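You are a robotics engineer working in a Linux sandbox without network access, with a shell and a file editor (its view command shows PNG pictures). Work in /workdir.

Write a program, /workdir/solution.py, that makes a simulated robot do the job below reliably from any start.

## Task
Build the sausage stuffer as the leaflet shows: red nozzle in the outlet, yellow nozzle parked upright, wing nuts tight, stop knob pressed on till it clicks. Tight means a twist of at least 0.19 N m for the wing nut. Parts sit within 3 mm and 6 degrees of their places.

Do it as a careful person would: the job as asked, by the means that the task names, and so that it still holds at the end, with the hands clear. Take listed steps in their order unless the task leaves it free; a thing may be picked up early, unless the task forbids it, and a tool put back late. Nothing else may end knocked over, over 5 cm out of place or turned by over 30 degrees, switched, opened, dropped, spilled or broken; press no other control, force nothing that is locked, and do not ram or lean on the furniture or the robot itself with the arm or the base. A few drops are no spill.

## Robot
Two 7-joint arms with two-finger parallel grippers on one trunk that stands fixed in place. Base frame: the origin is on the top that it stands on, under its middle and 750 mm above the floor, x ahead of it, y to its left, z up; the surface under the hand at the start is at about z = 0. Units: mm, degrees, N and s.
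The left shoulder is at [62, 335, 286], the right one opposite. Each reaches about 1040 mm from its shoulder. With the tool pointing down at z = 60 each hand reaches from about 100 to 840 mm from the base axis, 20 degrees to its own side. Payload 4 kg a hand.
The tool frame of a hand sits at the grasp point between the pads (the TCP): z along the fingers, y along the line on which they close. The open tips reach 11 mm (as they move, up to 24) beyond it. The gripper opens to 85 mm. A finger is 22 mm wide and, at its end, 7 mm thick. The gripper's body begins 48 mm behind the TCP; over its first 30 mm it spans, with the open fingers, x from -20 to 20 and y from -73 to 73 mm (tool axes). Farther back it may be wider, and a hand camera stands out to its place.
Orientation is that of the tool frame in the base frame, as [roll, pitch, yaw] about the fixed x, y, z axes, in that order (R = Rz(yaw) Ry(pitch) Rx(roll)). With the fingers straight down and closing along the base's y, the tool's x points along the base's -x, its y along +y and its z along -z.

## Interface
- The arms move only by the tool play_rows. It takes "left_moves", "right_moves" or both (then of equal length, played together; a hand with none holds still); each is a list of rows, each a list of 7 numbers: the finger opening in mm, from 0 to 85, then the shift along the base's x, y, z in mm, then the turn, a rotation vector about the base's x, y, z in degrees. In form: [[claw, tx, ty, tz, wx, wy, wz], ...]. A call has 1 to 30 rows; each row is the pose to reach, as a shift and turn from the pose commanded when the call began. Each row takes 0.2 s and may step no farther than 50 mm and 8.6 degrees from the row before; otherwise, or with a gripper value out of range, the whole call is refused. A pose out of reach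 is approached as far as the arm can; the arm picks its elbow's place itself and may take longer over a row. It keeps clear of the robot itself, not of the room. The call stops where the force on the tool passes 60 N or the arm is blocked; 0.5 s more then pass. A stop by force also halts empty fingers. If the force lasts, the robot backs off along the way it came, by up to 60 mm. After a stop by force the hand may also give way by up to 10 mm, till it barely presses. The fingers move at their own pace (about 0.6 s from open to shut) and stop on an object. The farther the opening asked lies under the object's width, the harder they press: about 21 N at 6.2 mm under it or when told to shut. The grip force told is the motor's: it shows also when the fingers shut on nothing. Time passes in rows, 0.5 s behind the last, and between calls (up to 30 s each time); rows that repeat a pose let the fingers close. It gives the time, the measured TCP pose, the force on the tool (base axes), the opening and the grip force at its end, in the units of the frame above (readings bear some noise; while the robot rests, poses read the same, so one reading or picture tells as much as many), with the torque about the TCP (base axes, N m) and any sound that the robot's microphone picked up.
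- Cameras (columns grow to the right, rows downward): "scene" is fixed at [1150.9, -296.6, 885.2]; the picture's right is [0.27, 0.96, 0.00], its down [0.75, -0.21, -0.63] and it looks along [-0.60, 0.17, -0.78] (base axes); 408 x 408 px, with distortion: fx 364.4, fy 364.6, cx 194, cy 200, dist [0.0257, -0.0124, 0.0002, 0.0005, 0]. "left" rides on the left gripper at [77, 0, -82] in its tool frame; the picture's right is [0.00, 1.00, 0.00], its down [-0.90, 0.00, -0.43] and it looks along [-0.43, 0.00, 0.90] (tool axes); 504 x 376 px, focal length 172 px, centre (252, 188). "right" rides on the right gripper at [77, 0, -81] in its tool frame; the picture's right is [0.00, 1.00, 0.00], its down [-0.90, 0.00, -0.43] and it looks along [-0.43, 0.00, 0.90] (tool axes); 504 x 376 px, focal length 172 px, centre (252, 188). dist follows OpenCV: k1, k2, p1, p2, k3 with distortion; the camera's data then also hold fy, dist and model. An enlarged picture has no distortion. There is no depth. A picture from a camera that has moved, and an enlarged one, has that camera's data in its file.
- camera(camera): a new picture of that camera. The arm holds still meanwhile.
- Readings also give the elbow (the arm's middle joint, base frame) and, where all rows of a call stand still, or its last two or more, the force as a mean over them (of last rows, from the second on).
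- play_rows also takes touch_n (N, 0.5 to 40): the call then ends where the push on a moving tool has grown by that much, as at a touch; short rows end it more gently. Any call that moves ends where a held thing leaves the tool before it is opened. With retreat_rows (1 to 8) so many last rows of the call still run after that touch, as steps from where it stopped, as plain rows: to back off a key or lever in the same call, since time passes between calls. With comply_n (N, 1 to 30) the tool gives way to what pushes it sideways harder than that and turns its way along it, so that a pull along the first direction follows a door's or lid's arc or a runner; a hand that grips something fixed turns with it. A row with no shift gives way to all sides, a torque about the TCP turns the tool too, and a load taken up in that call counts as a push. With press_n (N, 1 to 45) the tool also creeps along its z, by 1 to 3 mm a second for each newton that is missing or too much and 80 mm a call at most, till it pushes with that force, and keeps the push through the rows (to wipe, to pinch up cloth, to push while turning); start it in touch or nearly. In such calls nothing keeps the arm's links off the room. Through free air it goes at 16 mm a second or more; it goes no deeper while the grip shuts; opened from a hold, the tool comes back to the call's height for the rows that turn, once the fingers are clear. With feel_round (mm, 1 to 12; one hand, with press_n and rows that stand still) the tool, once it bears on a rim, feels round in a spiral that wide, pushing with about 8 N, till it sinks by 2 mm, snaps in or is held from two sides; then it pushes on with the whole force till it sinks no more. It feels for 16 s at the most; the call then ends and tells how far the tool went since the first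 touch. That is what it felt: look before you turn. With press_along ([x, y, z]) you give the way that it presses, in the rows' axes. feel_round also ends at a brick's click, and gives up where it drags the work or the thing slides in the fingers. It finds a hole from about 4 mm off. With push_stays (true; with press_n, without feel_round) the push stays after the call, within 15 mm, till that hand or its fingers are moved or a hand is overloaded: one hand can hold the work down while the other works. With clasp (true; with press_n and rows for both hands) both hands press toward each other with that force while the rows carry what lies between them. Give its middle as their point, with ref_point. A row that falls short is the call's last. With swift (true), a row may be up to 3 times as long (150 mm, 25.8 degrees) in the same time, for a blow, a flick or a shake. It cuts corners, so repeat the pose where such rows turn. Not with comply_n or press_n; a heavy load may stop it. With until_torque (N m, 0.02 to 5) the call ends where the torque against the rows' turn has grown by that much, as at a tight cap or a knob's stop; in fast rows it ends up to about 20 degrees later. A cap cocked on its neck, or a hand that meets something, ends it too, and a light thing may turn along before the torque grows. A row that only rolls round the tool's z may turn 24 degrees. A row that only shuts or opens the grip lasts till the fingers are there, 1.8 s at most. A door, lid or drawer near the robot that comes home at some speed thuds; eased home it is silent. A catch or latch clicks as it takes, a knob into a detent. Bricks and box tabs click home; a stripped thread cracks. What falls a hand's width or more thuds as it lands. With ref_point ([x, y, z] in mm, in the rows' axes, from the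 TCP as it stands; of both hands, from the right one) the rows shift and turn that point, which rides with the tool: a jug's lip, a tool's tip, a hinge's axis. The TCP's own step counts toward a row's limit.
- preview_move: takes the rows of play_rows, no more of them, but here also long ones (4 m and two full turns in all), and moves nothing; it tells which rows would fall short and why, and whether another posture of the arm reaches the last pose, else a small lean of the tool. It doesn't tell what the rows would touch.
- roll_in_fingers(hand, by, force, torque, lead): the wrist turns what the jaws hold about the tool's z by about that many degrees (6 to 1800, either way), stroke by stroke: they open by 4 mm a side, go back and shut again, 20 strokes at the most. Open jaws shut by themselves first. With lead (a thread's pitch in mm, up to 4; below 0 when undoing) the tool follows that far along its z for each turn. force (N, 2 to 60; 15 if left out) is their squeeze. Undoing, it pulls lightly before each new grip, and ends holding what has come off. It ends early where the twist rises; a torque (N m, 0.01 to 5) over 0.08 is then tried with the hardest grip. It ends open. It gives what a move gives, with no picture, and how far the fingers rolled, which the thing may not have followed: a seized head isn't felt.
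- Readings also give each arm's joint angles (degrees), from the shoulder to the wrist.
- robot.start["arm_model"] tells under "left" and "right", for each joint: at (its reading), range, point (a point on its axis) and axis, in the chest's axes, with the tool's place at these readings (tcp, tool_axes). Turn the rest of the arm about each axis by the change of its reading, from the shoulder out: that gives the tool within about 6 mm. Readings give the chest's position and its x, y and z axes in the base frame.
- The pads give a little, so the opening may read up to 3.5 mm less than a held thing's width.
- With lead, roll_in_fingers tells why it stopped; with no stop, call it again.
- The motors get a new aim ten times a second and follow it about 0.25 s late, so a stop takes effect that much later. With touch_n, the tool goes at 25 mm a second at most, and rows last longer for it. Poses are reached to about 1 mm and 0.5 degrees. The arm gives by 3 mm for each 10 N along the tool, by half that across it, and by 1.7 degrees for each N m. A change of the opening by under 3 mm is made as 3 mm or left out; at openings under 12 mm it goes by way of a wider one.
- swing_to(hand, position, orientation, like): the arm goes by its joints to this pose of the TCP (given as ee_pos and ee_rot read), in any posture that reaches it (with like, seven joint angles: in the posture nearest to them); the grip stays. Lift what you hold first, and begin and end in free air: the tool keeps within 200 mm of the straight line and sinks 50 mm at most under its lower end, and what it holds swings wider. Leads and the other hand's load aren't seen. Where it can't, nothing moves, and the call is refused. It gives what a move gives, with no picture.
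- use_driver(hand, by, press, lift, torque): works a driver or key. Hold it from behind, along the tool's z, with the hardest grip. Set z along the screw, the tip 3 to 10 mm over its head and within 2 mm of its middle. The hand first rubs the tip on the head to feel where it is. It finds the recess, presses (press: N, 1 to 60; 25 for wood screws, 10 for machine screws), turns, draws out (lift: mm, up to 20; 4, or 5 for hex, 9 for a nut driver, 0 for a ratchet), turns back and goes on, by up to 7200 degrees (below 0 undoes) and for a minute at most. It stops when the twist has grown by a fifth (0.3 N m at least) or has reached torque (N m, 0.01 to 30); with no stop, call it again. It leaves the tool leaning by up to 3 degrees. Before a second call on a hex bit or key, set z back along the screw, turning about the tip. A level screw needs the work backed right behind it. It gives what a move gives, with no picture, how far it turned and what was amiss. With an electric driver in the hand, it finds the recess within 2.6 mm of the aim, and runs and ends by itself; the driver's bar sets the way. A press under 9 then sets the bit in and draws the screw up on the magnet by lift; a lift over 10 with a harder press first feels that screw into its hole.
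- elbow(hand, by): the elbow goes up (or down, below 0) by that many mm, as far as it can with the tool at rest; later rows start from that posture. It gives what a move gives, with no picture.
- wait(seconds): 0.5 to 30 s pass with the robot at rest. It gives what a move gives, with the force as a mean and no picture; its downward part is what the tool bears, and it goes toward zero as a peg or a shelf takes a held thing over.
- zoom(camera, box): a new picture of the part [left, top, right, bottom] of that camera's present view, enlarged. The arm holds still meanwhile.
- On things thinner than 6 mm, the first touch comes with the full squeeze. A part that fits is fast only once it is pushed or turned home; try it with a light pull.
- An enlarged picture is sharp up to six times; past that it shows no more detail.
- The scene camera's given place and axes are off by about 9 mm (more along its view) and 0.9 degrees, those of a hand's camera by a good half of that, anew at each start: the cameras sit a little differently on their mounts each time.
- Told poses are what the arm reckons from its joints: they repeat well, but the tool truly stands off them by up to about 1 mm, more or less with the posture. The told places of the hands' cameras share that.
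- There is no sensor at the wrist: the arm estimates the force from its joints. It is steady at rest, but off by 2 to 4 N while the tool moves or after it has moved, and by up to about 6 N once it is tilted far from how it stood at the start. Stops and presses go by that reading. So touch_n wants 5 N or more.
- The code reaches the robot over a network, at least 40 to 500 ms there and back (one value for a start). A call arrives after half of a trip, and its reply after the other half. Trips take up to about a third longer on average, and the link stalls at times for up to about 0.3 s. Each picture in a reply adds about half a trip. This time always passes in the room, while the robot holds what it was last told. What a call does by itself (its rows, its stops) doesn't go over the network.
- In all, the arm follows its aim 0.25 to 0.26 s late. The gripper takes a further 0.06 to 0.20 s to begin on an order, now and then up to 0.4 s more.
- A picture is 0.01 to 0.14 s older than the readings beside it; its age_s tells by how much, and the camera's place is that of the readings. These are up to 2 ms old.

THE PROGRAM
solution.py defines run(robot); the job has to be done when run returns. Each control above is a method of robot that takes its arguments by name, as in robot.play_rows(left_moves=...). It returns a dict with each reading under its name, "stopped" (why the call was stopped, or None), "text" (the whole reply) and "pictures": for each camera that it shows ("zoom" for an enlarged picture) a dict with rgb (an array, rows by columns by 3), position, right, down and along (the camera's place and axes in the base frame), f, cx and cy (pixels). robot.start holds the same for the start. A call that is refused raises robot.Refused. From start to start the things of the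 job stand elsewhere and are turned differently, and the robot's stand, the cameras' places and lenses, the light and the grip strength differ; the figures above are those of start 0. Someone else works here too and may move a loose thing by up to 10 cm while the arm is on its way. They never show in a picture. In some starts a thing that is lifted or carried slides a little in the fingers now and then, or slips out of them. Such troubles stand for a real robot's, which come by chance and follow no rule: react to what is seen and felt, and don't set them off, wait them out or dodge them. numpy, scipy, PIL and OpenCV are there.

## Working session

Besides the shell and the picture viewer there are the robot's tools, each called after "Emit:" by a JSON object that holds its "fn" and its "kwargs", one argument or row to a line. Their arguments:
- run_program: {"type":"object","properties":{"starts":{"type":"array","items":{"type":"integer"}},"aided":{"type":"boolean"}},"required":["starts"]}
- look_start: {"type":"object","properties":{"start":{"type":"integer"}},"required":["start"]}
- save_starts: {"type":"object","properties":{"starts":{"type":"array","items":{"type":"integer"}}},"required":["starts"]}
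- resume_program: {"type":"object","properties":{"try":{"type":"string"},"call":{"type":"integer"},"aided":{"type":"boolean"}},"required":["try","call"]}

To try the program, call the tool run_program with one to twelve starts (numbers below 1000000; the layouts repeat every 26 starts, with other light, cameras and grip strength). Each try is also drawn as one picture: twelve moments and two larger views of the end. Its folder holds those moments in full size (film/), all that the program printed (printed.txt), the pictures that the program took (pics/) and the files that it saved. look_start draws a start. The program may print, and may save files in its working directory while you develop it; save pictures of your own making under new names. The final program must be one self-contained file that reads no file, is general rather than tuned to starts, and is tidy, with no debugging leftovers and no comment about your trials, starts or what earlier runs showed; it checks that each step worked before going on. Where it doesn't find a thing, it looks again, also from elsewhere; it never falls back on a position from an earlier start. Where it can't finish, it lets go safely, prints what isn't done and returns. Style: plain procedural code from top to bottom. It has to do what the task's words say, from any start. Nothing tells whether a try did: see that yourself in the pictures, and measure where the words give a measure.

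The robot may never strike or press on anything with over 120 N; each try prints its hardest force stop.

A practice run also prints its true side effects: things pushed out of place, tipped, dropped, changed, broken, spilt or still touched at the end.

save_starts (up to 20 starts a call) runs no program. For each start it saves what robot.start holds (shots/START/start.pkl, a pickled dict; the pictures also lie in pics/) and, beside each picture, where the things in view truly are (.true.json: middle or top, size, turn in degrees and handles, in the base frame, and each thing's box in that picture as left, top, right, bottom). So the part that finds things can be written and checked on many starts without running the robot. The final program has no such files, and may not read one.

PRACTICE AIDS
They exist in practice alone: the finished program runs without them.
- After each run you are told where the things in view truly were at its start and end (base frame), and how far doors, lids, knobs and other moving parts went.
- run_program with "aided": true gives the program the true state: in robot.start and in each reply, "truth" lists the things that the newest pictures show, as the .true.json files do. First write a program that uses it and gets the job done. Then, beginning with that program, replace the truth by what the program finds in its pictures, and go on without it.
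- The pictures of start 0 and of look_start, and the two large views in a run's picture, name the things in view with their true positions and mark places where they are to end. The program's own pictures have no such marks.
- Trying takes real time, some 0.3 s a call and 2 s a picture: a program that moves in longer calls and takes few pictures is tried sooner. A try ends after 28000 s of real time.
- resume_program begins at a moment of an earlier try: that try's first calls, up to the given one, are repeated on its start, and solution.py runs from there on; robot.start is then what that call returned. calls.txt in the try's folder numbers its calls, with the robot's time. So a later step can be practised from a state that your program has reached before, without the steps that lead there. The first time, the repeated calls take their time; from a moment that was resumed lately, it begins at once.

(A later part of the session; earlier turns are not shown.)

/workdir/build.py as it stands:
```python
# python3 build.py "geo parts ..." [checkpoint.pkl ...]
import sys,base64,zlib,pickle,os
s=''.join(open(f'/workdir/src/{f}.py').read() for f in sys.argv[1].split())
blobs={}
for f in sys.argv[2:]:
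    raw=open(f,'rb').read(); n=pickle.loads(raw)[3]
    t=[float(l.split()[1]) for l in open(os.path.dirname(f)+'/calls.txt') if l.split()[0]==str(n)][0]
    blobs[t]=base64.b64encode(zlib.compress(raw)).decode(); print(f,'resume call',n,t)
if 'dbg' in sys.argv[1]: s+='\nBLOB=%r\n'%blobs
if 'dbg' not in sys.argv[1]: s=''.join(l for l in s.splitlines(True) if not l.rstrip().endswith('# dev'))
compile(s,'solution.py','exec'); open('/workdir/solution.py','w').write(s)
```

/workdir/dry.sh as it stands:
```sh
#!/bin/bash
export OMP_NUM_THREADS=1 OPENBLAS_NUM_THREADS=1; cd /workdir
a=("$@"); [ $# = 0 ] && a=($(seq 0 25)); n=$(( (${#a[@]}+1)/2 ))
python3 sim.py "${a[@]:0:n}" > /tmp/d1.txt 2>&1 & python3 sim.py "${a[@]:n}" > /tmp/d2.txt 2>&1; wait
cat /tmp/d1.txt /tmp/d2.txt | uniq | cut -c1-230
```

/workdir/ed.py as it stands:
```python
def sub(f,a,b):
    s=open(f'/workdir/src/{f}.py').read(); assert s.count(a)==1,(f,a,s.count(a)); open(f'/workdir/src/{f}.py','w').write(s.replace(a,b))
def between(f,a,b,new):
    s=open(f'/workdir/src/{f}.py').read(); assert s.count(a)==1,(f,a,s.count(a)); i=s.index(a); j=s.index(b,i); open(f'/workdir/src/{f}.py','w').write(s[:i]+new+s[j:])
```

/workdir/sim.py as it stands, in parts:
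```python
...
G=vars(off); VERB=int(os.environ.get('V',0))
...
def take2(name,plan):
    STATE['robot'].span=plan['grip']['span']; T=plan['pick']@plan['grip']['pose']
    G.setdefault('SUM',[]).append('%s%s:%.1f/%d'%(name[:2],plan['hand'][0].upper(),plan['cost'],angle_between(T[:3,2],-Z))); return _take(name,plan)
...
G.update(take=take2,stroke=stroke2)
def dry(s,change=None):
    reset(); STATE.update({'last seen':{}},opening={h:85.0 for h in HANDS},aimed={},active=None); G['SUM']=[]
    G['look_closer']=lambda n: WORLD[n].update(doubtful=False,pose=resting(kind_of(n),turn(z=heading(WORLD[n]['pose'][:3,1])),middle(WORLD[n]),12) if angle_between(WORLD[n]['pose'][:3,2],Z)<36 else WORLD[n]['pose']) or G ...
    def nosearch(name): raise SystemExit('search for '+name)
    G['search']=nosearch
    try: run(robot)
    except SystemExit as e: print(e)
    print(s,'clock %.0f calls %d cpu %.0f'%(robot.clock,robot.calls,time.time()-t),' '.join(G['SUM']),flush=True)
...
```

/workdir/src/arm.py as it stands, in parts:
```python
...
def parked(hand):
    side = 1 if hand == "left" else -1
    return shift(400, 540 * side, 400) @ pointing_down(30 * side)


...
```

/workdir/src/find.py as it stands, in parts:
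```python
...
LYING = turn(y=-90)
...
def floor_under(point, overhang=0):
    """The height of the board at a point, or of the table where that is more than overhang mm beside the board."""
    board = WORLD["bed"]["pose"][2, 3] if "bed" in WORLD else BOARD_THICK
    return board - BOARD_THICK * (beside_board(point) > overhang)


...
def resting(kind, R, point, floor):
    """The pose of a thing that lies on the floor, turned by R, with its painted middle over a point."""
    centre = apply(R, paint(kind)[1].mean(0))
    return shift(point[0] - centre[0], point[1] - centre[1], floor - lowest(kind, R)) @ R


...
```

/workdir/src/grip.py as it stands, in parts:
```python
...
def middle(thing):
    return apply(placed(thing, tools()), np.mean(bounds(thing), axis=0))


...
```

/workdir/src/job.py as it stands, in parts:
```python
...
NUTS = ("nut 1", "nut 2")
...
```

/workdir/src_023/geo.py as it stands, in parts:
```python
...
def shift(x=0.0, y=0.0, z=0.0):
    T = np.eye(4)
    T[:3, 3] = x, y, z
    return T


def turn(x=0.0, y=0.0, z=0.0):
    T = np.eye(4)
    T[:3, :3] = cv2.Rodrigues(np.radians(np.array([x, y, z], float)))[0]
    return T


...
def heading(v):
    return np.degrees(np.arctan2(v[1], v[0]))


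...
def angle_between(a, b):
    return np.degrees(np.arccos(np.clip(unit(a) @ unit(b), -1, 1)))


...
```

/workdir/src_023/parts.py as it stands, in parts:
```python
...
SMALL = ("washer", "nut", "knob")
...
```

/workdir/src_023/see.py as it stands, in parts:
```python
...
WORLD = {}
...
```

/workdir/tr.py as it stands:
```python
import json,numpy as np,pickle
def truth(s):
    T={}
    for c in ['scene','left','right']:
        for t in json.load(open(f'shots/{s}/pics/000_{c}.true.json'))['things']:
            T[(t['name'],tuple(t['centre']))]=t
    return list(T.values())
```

```bash
cd /workdir && python3 - <<'EOF'
s=open('sim.py').read()
s=s.replace("STATE['robot'].span=plan['grip']['span'];","STATE['robot'].span=17 if name in NUTS and plan['grip']['span']>30 else plan['grip']['span'];")
a=s.index("G['look_closer']=lambda"); b=s.index("robot=Fake",a); s=s[:a]+s[b:]
s=s.replace("def dry(s,change=None):","""def closer(n):
    t=WORLD[n]; k=t['kind']; tilt=angle_between(t['pose'][:3,2],Z); G['SUM'].append('closer%.0f'%tilt); t['doubtful']=False; p=middle(t)
    if k in SMALL and not 89<tilt<91: t['pose']=resting(k,turn(z=heading(t['pose'][:3,1])) if tilt<36 else turn(z=heading(-t['pose'][:3,2]))@LYING@turn(z=22),p,floor_under(p))
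    return True
G['look_closer']=closer
def dry(s,change=None):""")
open('sim.py','w').write(s)
EOF
./dry.sh 2 16; python3 build.py "geo parts see find arm grip scene job dbg" runs/023_start158/cp_nut_2.pkl
```

```text
2 clock 767 calls 237 cpu 51 gaR:4.0/0 baR:1.4/0 piR:0.3/0 heR:0.8/0 waR:2.8/0 waR:2.6/0 nuL:4.4/0 nuL:2.7/0 nuL:18.2/0 closer12 nuR:2.9/0 knL:12.6/0 closer30 knL:1.2/0 crL:9.1/14 reR:1.8/0 foR:2.2/14 yeR:1.0/0
16 clock 715 calls 220 cpu 24 gaR:4.5/0 baR:1.4/0 piR:0.7/0 heR:0.9/0 waR:2.8/0 waR:2.6/0 nuL:3.6/0 nuL:13.7/0 nuL:2.7/0 knR:3.0/14 crR:8.8/14 reR:1.5/0 foR:2.2/14 yeR:1.2/0
runs/023_start158/cp_nut_2.pkl resume call 262 563.6
```

Emit:
{"fn": "resume_program", "kwargs": {
  "try": "023_start158",
  "call": 262
}}

```text
start 158: the program ran to its end; ended at 1101 s after 241 calls; force stops 0; side effects: none; picture: runs/030_start158/film.png
truly, at the start (base frame, mm): barrel gasket middle [755.0, -295.0, 23.0], turned 135.0 degrees; stuffer barrel middle [543.0, -169.0, 72.0], turned 42.0 degrees; stuffer piston middle [634.0, -244.0, 104.0], turned -41.0 degrees; gear head middle [194.0, 130.0, 38.0], turned -99.0 degrees; thick washer middle [668.0, -32.0, 22.0], turned 135.0 degrees; thick washer middle [629.0, 7.0, 22.0], turned 135.0 degrees; stuffer crank middle [732.0, -137.0, 25.0], turned 135.0 degrees; wide nozzle middle [338.0, 278.0, 34.0], turned 169.0 degrees; thin nozzle middle [392.0, 160.0, 70.0], turned -140.0 degrees; nozzle fork middle [503.0, 133.0, 47.0], turned 135.0 degrees; wing nut middle [584.0, 140.0, 11.0], turned 165.0 degrees; wing nut middle [340.0, -148.0, 8.0], turned 136.0 degrees; stop knob middle [652.0, 74.0, 13.0], turned 131.0 degrees; sausage stuffer leaflet middle [467.0, -412.0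, 133.0], turned 136.0 degrees; stuffer bed middle [445.0, -49.0, 113.0], turned 135.0 degrees; stuffer board middle [484.0, -25.0, 16.0], turned 135.0 degrees
truly, at the end (base frame, mm): barrel gasket middle [461.0, -65.0, 65.0], turned -133.0 degrees; stuffer barrel middle [460.0, -64.0, 128.0], turned 60.0 degrees; stuffer piston middle [460.0, -64.0, 167.0], turned -13.0 degrees; gear head middle [475.0, -78.0, 208.0], turned 135.0 degrees; thick washer middle [414.0, -110.0, 200.0], turned -157.0 degrees; thick washer middle [507.0, -18.0, 200.0], turned 110.0 degrees; stuffer crank middle [531.0, -134.0, 180.0], turned 135.0 degrees; wide nozzle middle [378.0, 19.0, 46.0], turned -91.0 degrees; thin nozzle middle [452.0, 30.0, 84.0], turned -104.0 degrees; nozzle fork middle [395.0, 2.0, 61.0], turned 136.0 degrees; wing nut middle [414.0, -111.0, 212.0], turned 109.0 degrees; wing nut middle [507.0, -17.0, 212.0], turned 102.0 degrees; stop knob middle [460.0, -64.0, 261.0], turned -116.0 degrees; sausage stuffer leaflet middle [467.0, -412.0, 133.0], turned 136.0 degrees
564 nut 2: no grip on the nut is free
end 1101
```

```bash
cd /workdir && python3 an.py 030; grep -v "miss\| line \|rolled\|stroke\| nut nut\|play_rows" runs/030_start158/notes.txt | cut -c1-200 | head -60
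```

```text
== 030_start158 [503 1101s] end cpu 60
   [262 564s] PRINT nut 2: no grip on the nut is free
   [278 600s] held nut [-0.99 1.04 1.95] [-1.53 -6.69 -0.29] 0.99
   [282 611s] held nut [3.86 -0.38 -2.91] [0.34 5.96 0.17] 1.26
   [446 987s] play_rows right hand out of reach, approached as far as the arm can: row 24 (row 24: the arm would meet the other arm; short by 4.0 mm and 2.0 degrees)
   (set nut), (set knob), <snap | stopp>, kno 0.85/1.2/0, cra 0.94/5.2/2, TAMP, cra 0.80/0.9/2, red 1.09/0.4/2, for 1.16/0.5/1, yel 1.13/1.2/0
   strokes 2 2 2 2 2 2 2 2 2 2 2 | 2:38! 1:16!
[262 564s] checkpoint nut 2 cpu 0
[262 564s] PRINT nut 2: no grip on the nut is free
[269 579s] closer nut 2 1.12 [ 26.14 133.63  -3.78 -57.9  -84.69 -83.03]
[269 579s] take nut 2 left cost 16.54 span 37.02 lean 15.48
[271 589s] confirm nut 2 [ 0.29  0.65  0.42  0.12 -0.02 -0.15] 1.23 [ 26.64 134.06  -3.29 -57.75 -84.87 -83.02]
[274 594s] confirm nut 2 [-0.41  0.07  0.37  0.23  0.15 -0.03] 1.10 [ 26.85 134.43  -3.66 -57.47 -84.92 -82.89]
[276 598s] width 16.70 off [ 0.44 -0.24  0.44 -0.23 -0.18 -0.2 ] F [-1.   1.6  2.3]
[278 600s] held nut [-0.99  1.04  1.95] [-1.53 -6.69 -0.29] 0.99
[282 611s] held nut [ 3.86 -0.38 -2.91] [0.34 5.96 0.17] 1.26
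[284 616s] held nut [-0.4   0.51 -0.11] [0.48 0.05 0.34] 1.24
[287 622s] set down nut 2 [  19.48 -166.11    3.52   -0.07    0.04 -165.14] [  19.05 -165.87    2.99   -0.      0.01 -165.04] tilt 0.00 lean 42.70
[289 626s] take nut 2 left cost 2.82 span 18 lean 0.05
[294 637s] confirm nut 2 [ 2.07 -1.11 -0.21  0.14  0.17  1.22] 1.25 [  17.19 -165.57   -0.21    0.19   -0.12 -163.93]
[297 642s] confirm nut 2 [ 0.23  0.17 -0.13  0.05  0.06 -0.07] 1.28 [  17.02 -165.79   -0.34    0.29   -0.18 -164.  ]
[298 644s] width 18.00 off [0.22 0.01 0.4  0.28 0.26 0.26] F [0.2 0.7 0.6]
[301 650s] bed [-0.59  0.15  0.12  0.   -0.01  0.23] 0.87 1835.39
[302 650s] held nut [-0.64  1.46  1.01] [ 0.21 -1.15  0.4 ] 1.03
[311 662s] slide nut 2 short -0.74 F [ 1.8 -1.   3.4] w 18.00
[358 802s] checkpoint tighten cpu 19
[369 826s] checkpoint knob cpu 20
[369 826s] take knob left cost 12.56 span 26 lean 0.09
[371 834s] confirm knob [ 1.37  1.21 -0.18  0.06 -0.1  -0.  ] 0.86 [ -38.36 -219.45    0.51   66.3   -71.15   66.26]
[374 839s] confirm knob [-0.16  0.23  0.16  0.07  0.06  0.  ] 0.77 [ -38.6  -219.59    0.34   66.31  -71.08   66.34]
[376 842s] width 25.60 off [ 0.1  -0.33  0.01 -0.1   0.14  0.07] F [ 0.2  1.  -1.4]
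[378 844s] held knob [-0.48  0.86  0.14] [0.   0.23 0.69] 0.82
[382 854s] held knob [-0.81 -0.17 -0.3 ] [-0.    0.25 -0.42] 1.00
[384 859s] set down knob [  19.21 -172.29    5.1   -19.84  -24.77  -74.  ] [  19.3  -172.2     9.44  -20.1   -24.88  -73.59] tilt 29.77 lean 60.00
[390 873s] closer knob 0.96 [  17.5  -174.12   -0.42    0.57    0.22 -139.22]
[390 873s] take knob left cost 1.22 span 26 lean 0.48
[392 883s] confirm knob [ 0.41  0.24  0.02 -0.21  0.3  -0.  ] 0.87 [  17.66 -173.67   -0.39   -0.13   -0.24   39.87]
[395 888s] confirm knob [ 0.26  0.02 -0.27  0.03  0.25  0.  ] 0.87 [  17.85 -173.5    -0.66   -0.18    0.01   39.87]
[396 890s] width 25.90 off [-0.1   0.45  0.11 -0.22  0.36 -0.29] F [ 0.7  1.3 -0.9]
[399 897s] bed [ 0.12  0.08  0.14 -0.    0.   -0.25] 0.98 931.08
[400 897s] held knob [-0.41  0.37  0.67] [ 0.28  0.39 -0.  ] 0.82
[407 908s] slide knob short -1.17 F [0.8 1.2 2.2] w 25.90
[412 918s] inspect knob 0.85 gap 1.24 tilt 0.26 [  0.16   1.   234.28  -0.24  -0.11  15.33]
[412 918s] checkpoint crank cpu 36
[412 918s] take crank right cost 9.05 span 26 lean 1.97
[415 927s] confirm crank [ 1.   -2.96  0.13 -0.71 -0.02  0.32] 1.04 [-199.73 -174.58   12.27  -69.87  -67.75   70.63]
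[415 927s] take crank right cost 8.40 span 26 lean 1.75
[417 930s] confirm crank [-0.   -0.79  0.1  -0.38  0.14  0.25] 1.03 [-199.82 -174.56   13.06  -70.39  -67.81   70.54]
[420 935s] confirm crank [ 0.04  0.41 -0.1  -0.24  0.16 -0.17] 1.01 [-199.72 -174.53   12.65  -70.53  -67.95   70.18]
[421 937s] width 25.90 off [-0.18 -0.21  0.27 -0.29 -0.28 -0.04] F [-0.2 -2.3  1. ]
[424 942s] bed [-0.88  0.58  0.11 -0.    0.    0.08] 0.84 703.27
[425 942s] held crank [-0.23  0.23  0.48] [-0.53 -0.8   0.51] 0.90
[432 956s] slide crank short -0.38 F [ 4.  -4.9 -1. ] w 25.90
[435 959s] inspect crank 0.94 gap 5.24 tilt 2.39 [ -59.92   -0.81  202.29 -129.52    0.7   124.41]
[437 962s] bed [ 0.35 -0.24 -0.24  0.    0.   -0.49] 0.77 1061.57
[440 971s] tamp crank F [ 4.4 -7.6  0.2] short 1.55
[444 976s] inspect crank 0.80 gap 0.91 tilt 2.13 [ -54.78   -0.48  203.16  128.97   -0.96 -124.67]
[444 976s] checkpoint red nozzle cpu 45
[444 976s] take red nozzle right cost 1.51 span 21.60 lean 0.28
[448 990s] confirm red nozzle [-0.72  0.33 -0.7   0.33 -0.3  -0.  ] 1.12 [ 272.45 -153.47   21.07 -127.6    -0.72 -126.3 ]
[451 995s] confirm red nozzle [-0.11 -0.11 -0.21 -0.1   0.48 -0.  ] 1.13 [ 272.24 -153.36   20.96 -127.11   -0.6  -126.88]
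[453 999s] width 21.60 off [-0.25  0.23  0.78  0.3  -0.09 -0.22] F [-1.4 -2.7  1.3]
[456 1006s] bed [-0.65 -0.05  0.21 -0.   -0.   -0.02] 0.22 138.11
[458 1013s] bed [ 0.02 -0.46  0.26  0.    0.    0.18] 0.96 1090.36
[460 1020s] held red nozzle [-0.09  0.06 -0.19] [ 0.   -0.38 -0.06] 1.09
[465 1030s] slide red nozzle short 0.06 F [-2.7  3.2  0.5] w 21.60
[468 1033s] inspect red nozzle 1.09 gap 0.41 tilt 2.25 [  60.25   -0.18   34.9  -129.42   -0.2  -124.51]
```

View /workdir/runs/030_start158/film.png

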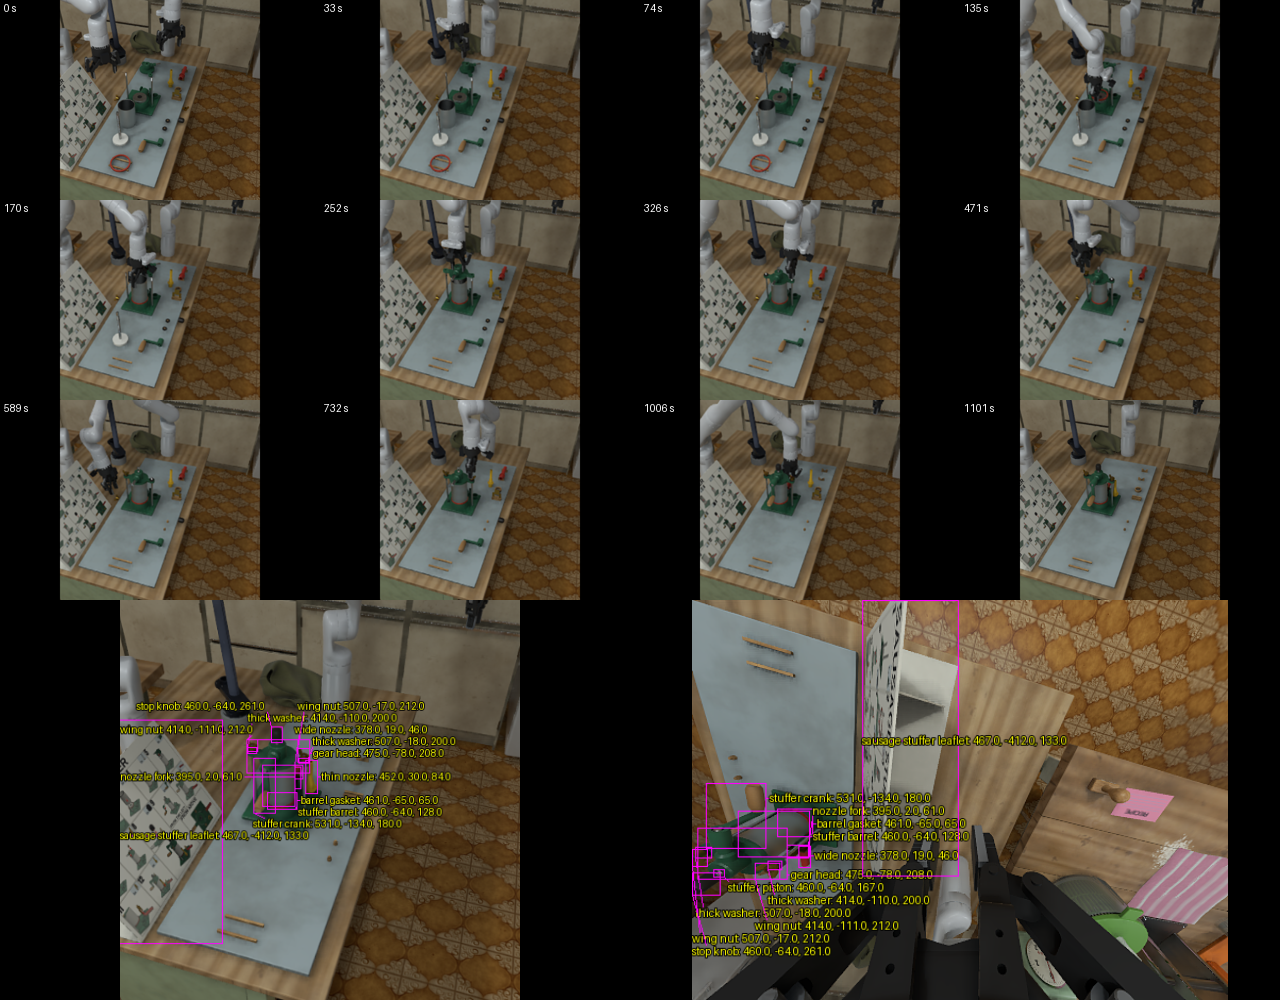

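```bash
cd /workdir && python3 - <<'EOF'
from ed import *
sub('arm','shift(400, 540 * side, 400)','shift(380, 610 * side, 400)')
EOF
python3 build.py "geo parts see find arm grip scene job dbg"; rm -rf src_031; cp -r src src_031
```

```text
(no output)
```

Emit:
{"fn": "run_program", "kwargs": {
  "starts": [183,185,188,192,193,196,197,199]
}}

```text
start 183: the program ran to its end; ended at 352 s after 115 calls; force stops 0; side effects: none; picture: runs/031_start183/film.png
truly, at the start (base frame, mm): barrel gasket middle [719.0, -259.0, 23.0], turned 135.0 degrees; stuffer barrel middle [501.0, -186.0, 72.0], turned -173.0 degrees; stuffer piston middle [626.0, -336.0, 104.0], turned 135.0 degrees; gear head middle [195.0, 199.0, 38.0], turned 153.0 degrees; thick washer middle [633.0, 4.0, 22.0], turned 135.0 degrees; thick washer middle [594.0, 43.0, 22.0], turned 135.0 degrees; stuffer crank middle [696.0, -102.0, 25.0], turned 135.0 degrees; wide nozzle middle [302.0, 313.0, 34.0], turned 169.0 degrees; thin nozzle middle [559.0, 158.0, 58.0], turned -131.0 degrees; nozzle fork middle [468.0, 169.0, 47.0], turned 135.0 degrees; wing nut middle [563.0, -127.0, 23.0], turned 46.0 degrees; wing nut middle [535.0, 60.0, 23.0], turned -161.0 degrees; stop knob middle [743.0, -345.0, 14.0], turned 162.0 degrees; stuffer bed middle [409.0, -13.0, 113.0], turned 135.0 degrees; stuffer board middle [449.0, 11.0, 16.0], turned 135.0 degrees; sausage stuffer leaflet middle [402.0, -383.0, 133.0], turned 128.0 degrees
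truly, at the end (base frame, mm): barrel gasket middle [424.0, -28.0, 65.0], turned 128.0 degrees; stuffer barrel middle [501.0, -186.0, 72.0], turned -173.0 degrees; stuffer piston middle [626.0, -336.0, 104.0], turned 135.0 degrees; gear head middle [195.0, 199.0, 38.0], turned 153.0 degrees; thick washer middle [633.0, 4.0, 22.0], turned 135.0 degrees; thick washer middle [594.0, 43.0, 22.0], turned 135.0 degrees; stuffer crank middle [696.0, -102.0, 25.0], turned 135.0 degrees; wide nozzle middle [302.0, 313.0, 34.0], turned 169.0 degrees; thin nozzle middle [559.0, 158.0, 58.0], turned -131.0 degrees; nozzle fork middle [468.0, 169.0, 47.0], turned 135.0 degrees; wing nut middle [563.0, -127.0, 23.0], turned 46.0 degrees; wing nut middle [535.0, 60.0, 23.0], turned -161.0 degrees; stop knob middle [743.0, -345.0, 14.0], turned 162.0 degrees; sausage stuffer leaflet middle [402.0, -383.0, 133.0], turned 128.0 degrees; stuffer bed middle [409.0, -13.0, 113.0], turned 135.0 degrees; stuffer board middle [449.0, 11.0, 16.0], turned 135.0 degrees
^^^^^^^^^^^^^^^^^^^^^^^^^^^^^^^^^^^^
  File "solution.py", line 1481, in search
    for pics in search_views(STATE["last seen"].pop(name, None)):
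                ~~~~~~~~~~~~^^^^^^^^^^^^^^^^^^^^^^^^^^^^^^^^^^^^
  File "solution.py", line 1475, in search_views
    yield [pic for hand in HANDS for pic in survey(hand, shares[hand], twist)[0]]
                                            ~~~~~~^^^^^^^^^^^^^^^^^^^^^^^^^^^
  File "solution.py", line 2265, in survey
    if twist: raise RuntimeError('dev: long search')
              ^^^^^^^^^^^^^^^^^^^^^^^^^^^^^^^^^^^^^^
RuntimeError: dev: long search

end 351

start 185: the program ran to its end; ended at 884 s after 463 calls; force stops 0; side effects: none; picture: runs/031_start185/film.png
truly, at the start (base frame, mm): barrel gasket middle [755.0, -224.0, 23.0], turned 135.0 degrees; stuffer barrel middle [590.0, -116.0, 72.0], turned -167.0 degrees; stuffer piston middle [635.0, -260.0, 104.0], turned -167.0 degrees; gear head middle [241.0, 158.0, 38.0], turned 84.0 degrees; thick washer middle [668.0, 39.0, 22.0], turned 135.0 degrees; thick washer middle [629.0, 78.0, 22.0], turned 135.0 degrees; stuffer crank middle [732.0, -66.0, 25.0], turned 135.0 degrees; wide nozzle middle [338.0, 348.0, 34.0], turned 169.0 degrees; thin nozzle middle [503.0, 147.0, 70.0], turned 86.0 degrees; nozzle fork middle [503.0, 204.0, 47.0], turned 135.0 degrees; wing nut middle [667.0, -172.0, 23.0], turned -1.0 degrees; wing nut middle [344.0, 247.0, 23.0], turned -62.0 degrees; stop knob middle [824.0, -130.0, 26.0], turned -128.0 degrees; sausage stuffer leaflet middle [446.0, -333.0, 133.0], turned 138.0 degrees; stuffer bed middle [445.0, 22.0, 113.0], turned 135.0 degrees; stuffer board middle [484.0, 46.0, 16.0], turned 135.0 degrees
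truly, at the end (base frame, mm): barrel gasket middle [459.0, 6.0, 65.0], turned -133.0 degrees; stuffer barrel middle [460.0, 8.0, 128.0], turned -143.0 degrees; stuffer piston middle [459.0, 7.0, 167.0], turned -134.0 degrees; gear head middle [474.0, -7.0, 208.0], turned 135.0 degrees; thick washer middle [413.0, -39.0, 200.0], turned -149.0 degrees; thick washer middle [506.0, 54.0, 200.0], turned -124.0 degrees; stuffer crank middle [530.0, -62.0, 180.0], turned 135.0 degrees; wide nozzle middle [376.0, 91.0, 46.0], turned -124.0 degrees; thin nozzle middle [450.0, 101.0, 84.0], turned 123.0 degrees; nozzle fork middle [394.0, 74.0, 61.0], turned 135.0 degrees; wing nut middle [506.0, 54.0, 212.0], turned -6.0 degrees; wing nut middle [413.0, -39.0, 212.0], turned 24.0 degrees; stop knob middle [459.0, 7.0, 261.0], turned -92.0 degrees; sausage stuffer leaflet middle [446.0, -333.0, 133.0], turned 138.0 degrees
end 884

start 188: the program ran to its end; ended at 1025 s after 478 calls; force stops 0; side effects: none; picture: runs/031_start188/film.png
truly, at the start (base frame, mm): barrel gasket middle [755.0, -295.0, 23.0], turned 135.0 degrees; stuffer barrel middle [579.0, -246.0, 72.0], turned -173.0 degrees; stuffer piston middle [670.0, -358.0, 104.0], turned 50.0 degrees; gear head middle [194.0, 195.0, 38.0], turned 113.0 degrees; thick washer middle [668.0, -32.0, 22.0], turned 135.0 degrees; thick washer middle [629.0, 7.0, 22.0], turned 135.0 degrees; stuffer crank middle [732.0, -137.0, 25.0], turned 135.0 degrees; wide nozzle middle [338.0, 278.0, 34.0], turned 169.0 degrees; thin nozzle middle [598.0, 139.0, 58.0], turned 141.0 degrees; nozzle fork middle [503.0, 133.0, 47.0], turned 135.0 degrees; wing nut middle [548.0, -125.0, 23.0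], turned 173.0 degrees; wing nut middle [721.0, 0.0, 11.0], turned 26.0 degrees; stop knob middle [570.0, -7.0, 26.0], turned -168.0 degrees; sausage stuffer leaflet middle [466.0, -406.0, 133.0], turned 138.0 degrees; stuffer bed middle [445.0, -49.0, 113.0], turned 135.0 degrees; stuffer board middle [484.0, -25.0, 16.0], turned 135.0 degrees
truly, at the end (base frame, mm): barrel gasket middle [459.0, -63.0, 65.0], turned 121.0 degrees; stuffer barrel middle [459.0, -64.0, 128.0], turned -151.0 degrees; stuffer piston middle [459.0, -63.0, 167.0], turned 76.0 degrees; gear head middle [473.0, -77.0, 208.0], turned 135.0 degrees; thick washer middle [412.0, -109.0, 200.0], turned -162.0 degrees; thick washer middle [505.0, -16.0, 200.0], turned 144.0 degrees; stuffer crank middle [529.0, -133.0, 180.0], turned 135.0 degrees; wide nozzle middle [376.0, 20.0, 46.0], turned -42.0 degrees; thin nozzle middle [450.0, 30.0, 84.0], turned -115.0 degrees; nozzle fork middle [393.0, 3.0, 61.0], turned 135.0 degrees; wing nut middle [413.0, -110.0, 212.0], turned 32.0 degrees; wing nut middle [506.0, -17.0, 212.0], turned 141.0 degrees; stop knob middle [459.0, -63.0, 261.0], turned -155.0 degrees; sausage stuffer leaflet middle [466.0, -406.0, 133.0], turned 138.0 degrees
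end 1025

start 192: the program ran to its end; ended at 1131 s after 498 calls; force stops 0; side effects: none; picture: runs/031_start192/film.png
truly, at the start (base frame, mm): barrel gasket middle [755.0, -224.0, 23.0], turned 135.0 degrees; stuffer barrel middle [606.0, -121.0, 72.0], turned -132.0 degrees; stuffer piston middle [668.0, -278.0, 104.0], turned 51.0 degrees; gear head middle [170.0, 209.0, 38.0], turned 82.0 degrees; thick washer middle [668.0, 39.0, 22.0], turned 135.0 degrees; thick washer middle [629.0, 78.0, 22.0], turned 135.0 degrees; stuffer crank middle [732.0, -66.0, 25.0], turned 135.0 degrees; wide nozzle middle [338.0, 348.0, 34.0], turned 169.0 degrees; thin nozzle middle [575.0, 214.0, 58.0], turned -75.0 degrees; nozzle fork middle [503.0, 204.0, 47.0], turned 135.0 degrees; wing nut middle [527.0, 165.0, 23.0], turned -135.0 degrees; wing nut middle [481.0, 313.0, 11.0], turned 59.0 degrees; stop knob middle [574.0, -193.0, 26.0], turned 31.0 degrees; sausage stuffer leaflet middle [426.0, -333.0, 133.0], turned 133.0 degrees; stuffer bed middle [445.0, 22.0, 113.0], turned 135.0 degrees; stuffer board middle [484.0, 46.0, 16.0], turned 135.0 degrees
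truly, at the end (base frame, mm): barrel gasket middle [459.0, 6.0, 65.0], turned -138.0 degrees; stuffer barrel middle [459.0, 8.0, 128.0], turned -112.0 degrees; stuffer piston middle [459.0, 8.0, 167.0], turned 92.0 degrees; gear head middle [474.0, -6.0, 208.0], turned 135.0 degrees; thick washer middle [412.0, -39.0, 200.0], turned 68.0 degrees; thick washer middle [506.0, 55.0, 200.0], turned 138.0 degrees; stuffer crank middle [529.0, -62.0, 180.0], turned 135.0 degrees; wide nozzle middle [376.0, 90.0, 46.0], turned -124.0 degrees; thin nozzle middle [452.0, 100.0, 84.0], turned 23.0 degrees; nozzle fork middle [394.0, 73.0, 61.0], turned -45.0 degrees; wing nut middle [413.0, -39.0, 212.0], turned -55.0 degrees; wing nut middle [506.0, 54.0, 212.0], turned 42.0 degrees; stop knob middle [459.0, 8.0, 261.0], turned 48.0 degrees; sausage stuffer leaflet middle [426.0, -333.0, 133.0], turned 133.0 degrees
end 1131

start 193: the program ran to its end; ended at 1029 s after 462 calls; force stops 0; side effects: none; picture: runs/031_start193/film.png
truly, at the start (base frame, mm): barrel gasket middle [790.0, -401.0, 23.0], turned 135.0 degrees; stuffer barrel middle [581.0, -314.0, 72.0], turned 140.0 degrees; stuffer piston middle [697.0, -477.0, 104.0], turned 135.0 degrees; gear head middle [247.0, 17.0, 38.0], turned -63.0 degrees; thick washer middle [704.0, -138.0, 22.0], turned 135.0 degrees; thick washer middle [665.0, -99.0, 22.0], turned 135.0 degrees; stuffer crank middle [767.0, -243.0, 25.0], turned 135.0 degrees; wide nozzle middle [373.0, 172.0, 34.0], turned 168.0 degrees; thin nozzle middle [395.0, -20.0, 70.0], turned -14.0 degrees; nozzle fork middle [539.0, 27.0, 47.0], turned 135.0 degrees; wing nut middle [728.0, -353.0, 23.0],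 turned 116.0 degrees; wing nut middle [454.0, 202.0, 11.0], turned -22.0 degrees; stop knob middle [807.0, -494.0, 14.0], turned -177.0 degrees; sausage stuffer leaflet middle [456.0, -492.0, 133.0], turned 127.0 degrees; stuffer bed middle [480.0, -155.0, 113.0], turned 135.0 degrees; stuffer board middle [520.0, -131.0, 16.0], turned 135.0 degrees
truly, at the end (base frame, mm): barrel gasket middle [494.0, -169.0, 65.0], turned 132.0 degrees; stuffer barrel middle [495.0, -170.0, 128.0], turned -173.0 degrees; stuffer piston middle [494.0, -170.0, 167.0], turned 158.0 degrees; gear head middle [509.0, -184.0, 208.0], turned 135.0 degrees; thick washer middle [447.0, -216.0, 200.0], turned -163.0 degrees; thick washer middle [541.0, -123.0, 200.0], turned 167.0 degrees; stuffer crank middle [564.0, -240.0, 180.0], turned 135.0 degrees; wide nozzle middle [412.0, -86.0, 46.0], turned -90.0 degrees; thin nozzle middle [486.0, -76.0, 84.0], turned 27.0 degrees; nozzle fork middle [429.0, -104.0, 61.0], turned 135.0 degrees; wing nut middle [541.0, -123.0, 212.0], turned 158.0 degrees; wing nut middle [448.0, -216.0, 212.0], turned -17.0 degrees; stop knob middle [494.0, -170.0, 261.0], turned -106.0 degrees; sausage stuffer leaflet middle [456.0, -492.0, 133.0], turned 127.0 degrees
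end 1028

start 196: the program ran to its end; ended at 342 s after 123 calls; force stops 0; side effects: none; picture: runs/031_start196/film.png
truly, at the start (base frame, mm): barrel gasket middle [755.0, -224.0, 23.0], turned 135.0 degrees; stuffer barrel middle [594.0, -114.0, 72.0], turned -28.0 degrees; stuffer piston middle [661.0, -300.0, 104.0], turned 135.0 degrees; gear head middle [128.0, 172.0, 38.0], turned 41.0 degrees; thick washer middle [668.0, 39.0, 22.0], turned 135.0 degrees; thick washer middle [629.0, 78.0, 22.0], turned 135.0 degrees; stuffer crank middle [732.0, -66.0, 25.0], turned 135.0 degrees; wide nozzle middle [338.0, 348.0, 34.0], turned 169.0 degrees; thin nozzle middle [477.0, 312.0, 58.0], turned 55.0 degrees; nozzle fork middle [503.0, 204.0, 47.0], turned 135.0 degrees; wing nut middle [629.0, 4.0, 23.0], turned 88.0 degrees; wing nut middle [298.0, 148.0, 23.0], turned 3.0 degrees; stop knob middle [606.0, 188.0, 14.0], turned -140.0 degrees; sausage stuffer leaflet middle [454.0, -331.0, 133.0], turned 140.0 degrees; stuffer bed middle [445.0, 22.0, 113.0], turned 135.0 degrees; stuffer board middle [484.0, 46.0, 16.0], turned 135.0 degrees
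truly, at the end (base frame, mm): barrel gasket middle [460.0, 6.0, 65.0], turned -132.0 degrees; stuffer barrel middle [594.0, -114.0, 72.0], turned -28.0 degrees; stuffer piston middle [661.0, -300.0, 104.0], turned 135.0 degrees; gear head middle [128.0, 172.0, 38.0], turned 41.0 degrees; thick washer middle [668.0, 39.0, 22.0], turned 135.0 degrees; thick washer middle [629.0, 78.0, 22.0], turned 135.0 degrees; stuffer crank middle [732.0, -66.0, 25.0], turned 135.0 degrees; wide nozzle middle [338.0, 348.0, 34.0], turned 169.0 degrees; thin nozzle middle [477.0, 312.0, 58.0], turned 55.0 degrees; nozzle fork middle [503.0, 204.0, 47.0], turned 135.0 degrees; wing nut middle [629.0, 4.0, 23.0], turned 88.0 degrees; wing nut middle [298.0, 148.0, 23.0], turned 3.0 degrees; stop knob middle [606.0, 188.0, 14.0], turned -140.0 degrees; sausage stuffer leaflet middle [454.0, -331.0, 133.0], turned 140.0 degrees; stuffer bed middle [445.0, 22.0, 113.0], turned 135.0 degrees; stuffer board middle [484.0, 46.0, 16.0], turned 135.0 degrees
^^^^^^^^^^^^^^^^^^^^^^^^^^^^^^^^^^^^
  File "solution.py", line 1481, in search
    for pics in search_views(STATE["last seen"].pop(name, None)):
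                ~~~~~~~~~~~~^^^^^^^^^^^^^^^^^^^^^^^^^^^^^^^^^^^^
  File "solution.py", line 1475, in search_views
    yield [pic for hand in HANDS for pic in survey(hand, shares[hand], twist)[0]]
                                            ~~~~~~^^^^^^^^^^^^^^^^^^^^^^^^^^^
  File "solution.py", line 2265, in survey
    if twist: raise RuntimeError('dev: long search')
              ^^^^^^^^^^^^^^^^^^^^^^^^^^^^^^^^^^^^^^
RuntimeError: dev: long search

end 342

start 197: the program ran to its end; ended at 1076 s after 514 calls; force stops 0; side effects: none; picture: runs/031_start197/film.png
truly, at the start (base frame, mm): barrel gasket middle [754.0, -224.0, 23.0], turned 135.0 degrees; stuffer barrel middle [568.0, -146.0, 72.0], turned 41.0 degrees; stuffer piston middle [702.0, -330.0, 104.0], turned 47.0 degrees; gear head middle [212.0, 189.0, 38.0], turned -101.0 degrees; thick washer middle [668.0, 39.0, 22.0], turned 135.0 degrees; thick washer middle [629.0, 78.0, 22.0], turned 135.0 degrees; stuffer crank middle [732.0, -67.0, 25.0], turned 135.0 degrees; wide nozzle middle [338.0, 348.0, 34.0], turned 168.0 degrees; thin nozzle middle [414.0, 217.0, 70.0], turned 112.0 degrees; nozzle fork middle [503.0, 204.0, 47.0], turned 135.0 degrees; wing nut middle [358.0, 117.0, 23.0], turned 170.0 degrees; wing nut middle [658.0, 141.0, 11.0], turned -85.0 degrees; stop knob middle [653.0, -172.0, 26.0], turned -31.0 degrees; stuffer bed middle [445.0, 22.0, 113.0], turned 135.0 degrees; sausage stuffer leaflet middle [428.0, -310.0, 133.0], turned 129.0 degrees; stuffer board middle [484.0, 46.0, 16.0], turned 135.0 degrees
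truly, at the end (base frame, mm): barrel gasket middle [460.0, 6.0, 65.0], turned -134.0 degrees; stuffer barrel middle [460.0, 8.0, 128.0], turned 61.0 degrees; stuffer piston middle [460.0, 7.0, 167.0], turned 97.0 degrees; gear head middle [474.0, -7.0, 208.0], turned 135.0 degrees; thick washer middle [412.0, -39.0, 200.0], turned -154.0 degrees; thick washer middle [507.0, 53.0, 200.0], turned -123.0 degrees; stuffer crank middle [530.0, -63.0, 180.0], turned 135.0 degrees; wide nozzle middle [377.0, 91.0, 46.0], turned -131.0 degrees; thin nozzle middle [451.0, 100.0, 84.0], turned 140.0 degrees; nozzle fork middle [393.0, 73.0, 61.0], turned -45.0 degrees; wing nut middle [413.0, -39.0, 212.0], turned -96.0 degrees; wing nut middle [506.0, 54.0, 212.0], turned -77.0 degrees; stop knob middle [460.0, 7.0, 261.0], turned -52.0 degrees; sausage stuffer leaflet middle [428.0, -310.0, 133.0], turned 129.0 degrees
233 head: it slipped out of the fingers
end 1076

start 199: the program ran to its end; ended at 465 s after 222 calls; force stops 0; side effects: none; picture: runs/031_start199/film.png
truly, at the start (base frame, mm): barrel gasket middle [755.0, -365.0, 23.0], turned 135.0 degrees; stuffer barrel middle [583.0, -242.0, 72.0], turned -159.0 degrees; stuffer piston middle [658.0, -418.0, 104.0], turned -33.0 degrees; gear head middle [155.0, 93.0, 38.0], turned -146.0 degrees; thick washer middle [668.0, -102.0, 22.0], turned 135.0 degrees; thick washer middle [629.0, -63.0, 22.0], turned 135.0 degrees; stuffer crank middle [732.0, -208.0, 25.0], turned 135.0 degrees; wide nozzle middle [338.0, 207.0, 34.0], turned 169.0 degrees; thin nozzle middle [409.0, 147.0, 70.0], turned 55.0 degrees; nozzle fork middle [503.0, 63.0, 47.0], turned 135.0 degrees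; wing nut middle [474.0, 86.0, 23.0], turned 135.0 degrees; wing nut middle [240.0, -126.0, 11.0], turned -3.0 degrees; stop knob middle [347.0, -35.0, 26.0], turned -106.0 degrees; sausage stuffer leaflet middle [413.0, -463.0, 133.0], turned 129.0 degrees; stuffer bed middle [445.0, -119.0, 113.0], turned 135.0 degrees; stuffer board middle [484.0, -95.0, 16.0], turned 135.0 degrees
truly, at the end (base frame, mm): barrel gasket middle [459.0, -134.0, 65.0], turned 129.0 degrees; stuffer barrel middle [459.0, -134.0, 128.0], turned -136.0 degrees; stuffer piston middle [458.0, -134.0, 167.0], turned 8.0 degrees; gear head middle [473.0, -148.0, 208.0], turned 135.0 degrees; thick washer middle [413.0, -181.0, 200.0], turned -158.0 degrees; thick washer middle [629.0, -63.0, 22.0], turned 135.0 degrees; stuffer crank middle [732.0, -208.0, 25.0], turned 135.0 degrees; wide nozzle middle [338.0, 207.0, 34.0], turned 169.0 degrees; thin nozzle middle [409.0, 147.0, 70.0], turned 55.0 degrees; nozzle fork middle [503.0, 63.0, 47.0], turned 135.0 degrees; wing nut middle [474.0, 86.0, 23.0], turned 135.0 degrees; wing nut middle [240.0, -126.0, 11.0], turned -3.0 degrees; stop knob middle [347.0, -35.0, 26.0], turned -106.0 degrees; stuffer bed middle [445.0, -119.0, 113.0], turned 135.0 degrees; stuffer board middle [484.0, -95.0, 16.0], turned 135.0 degrees
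180 piston: it slipped out of the fingers
^^^^^^^^^^^^^^^^^^^^^^^^^^^^^^^^^^^^
  File "solution.py", line 1481, in search
    for pics in search_views(STATE["last seen"].pop(name, None)):
                ~~~~~~~~~~~~^^^^^^^^^^^^^^^^^^^^^^^^^^^^^^^^^^^^
  File "solution.py", line 1475, in search_views
    yield [pic for hand in HANDS for pic in survey(hand, shares[hand], twist)[0]]
                                            ~~~~~~^^^^^^^^^^^^^^^^^^^^^^^^^^^
  File "solution.py", line 2265, in survey
    if twist: raise RuntimeError('dev: long search')
              ^^^^^^^^^^^^^^^^^^^^^^^^^^^^^^^^^^^^^^
RuntimeError: dev: long search

end 465
```

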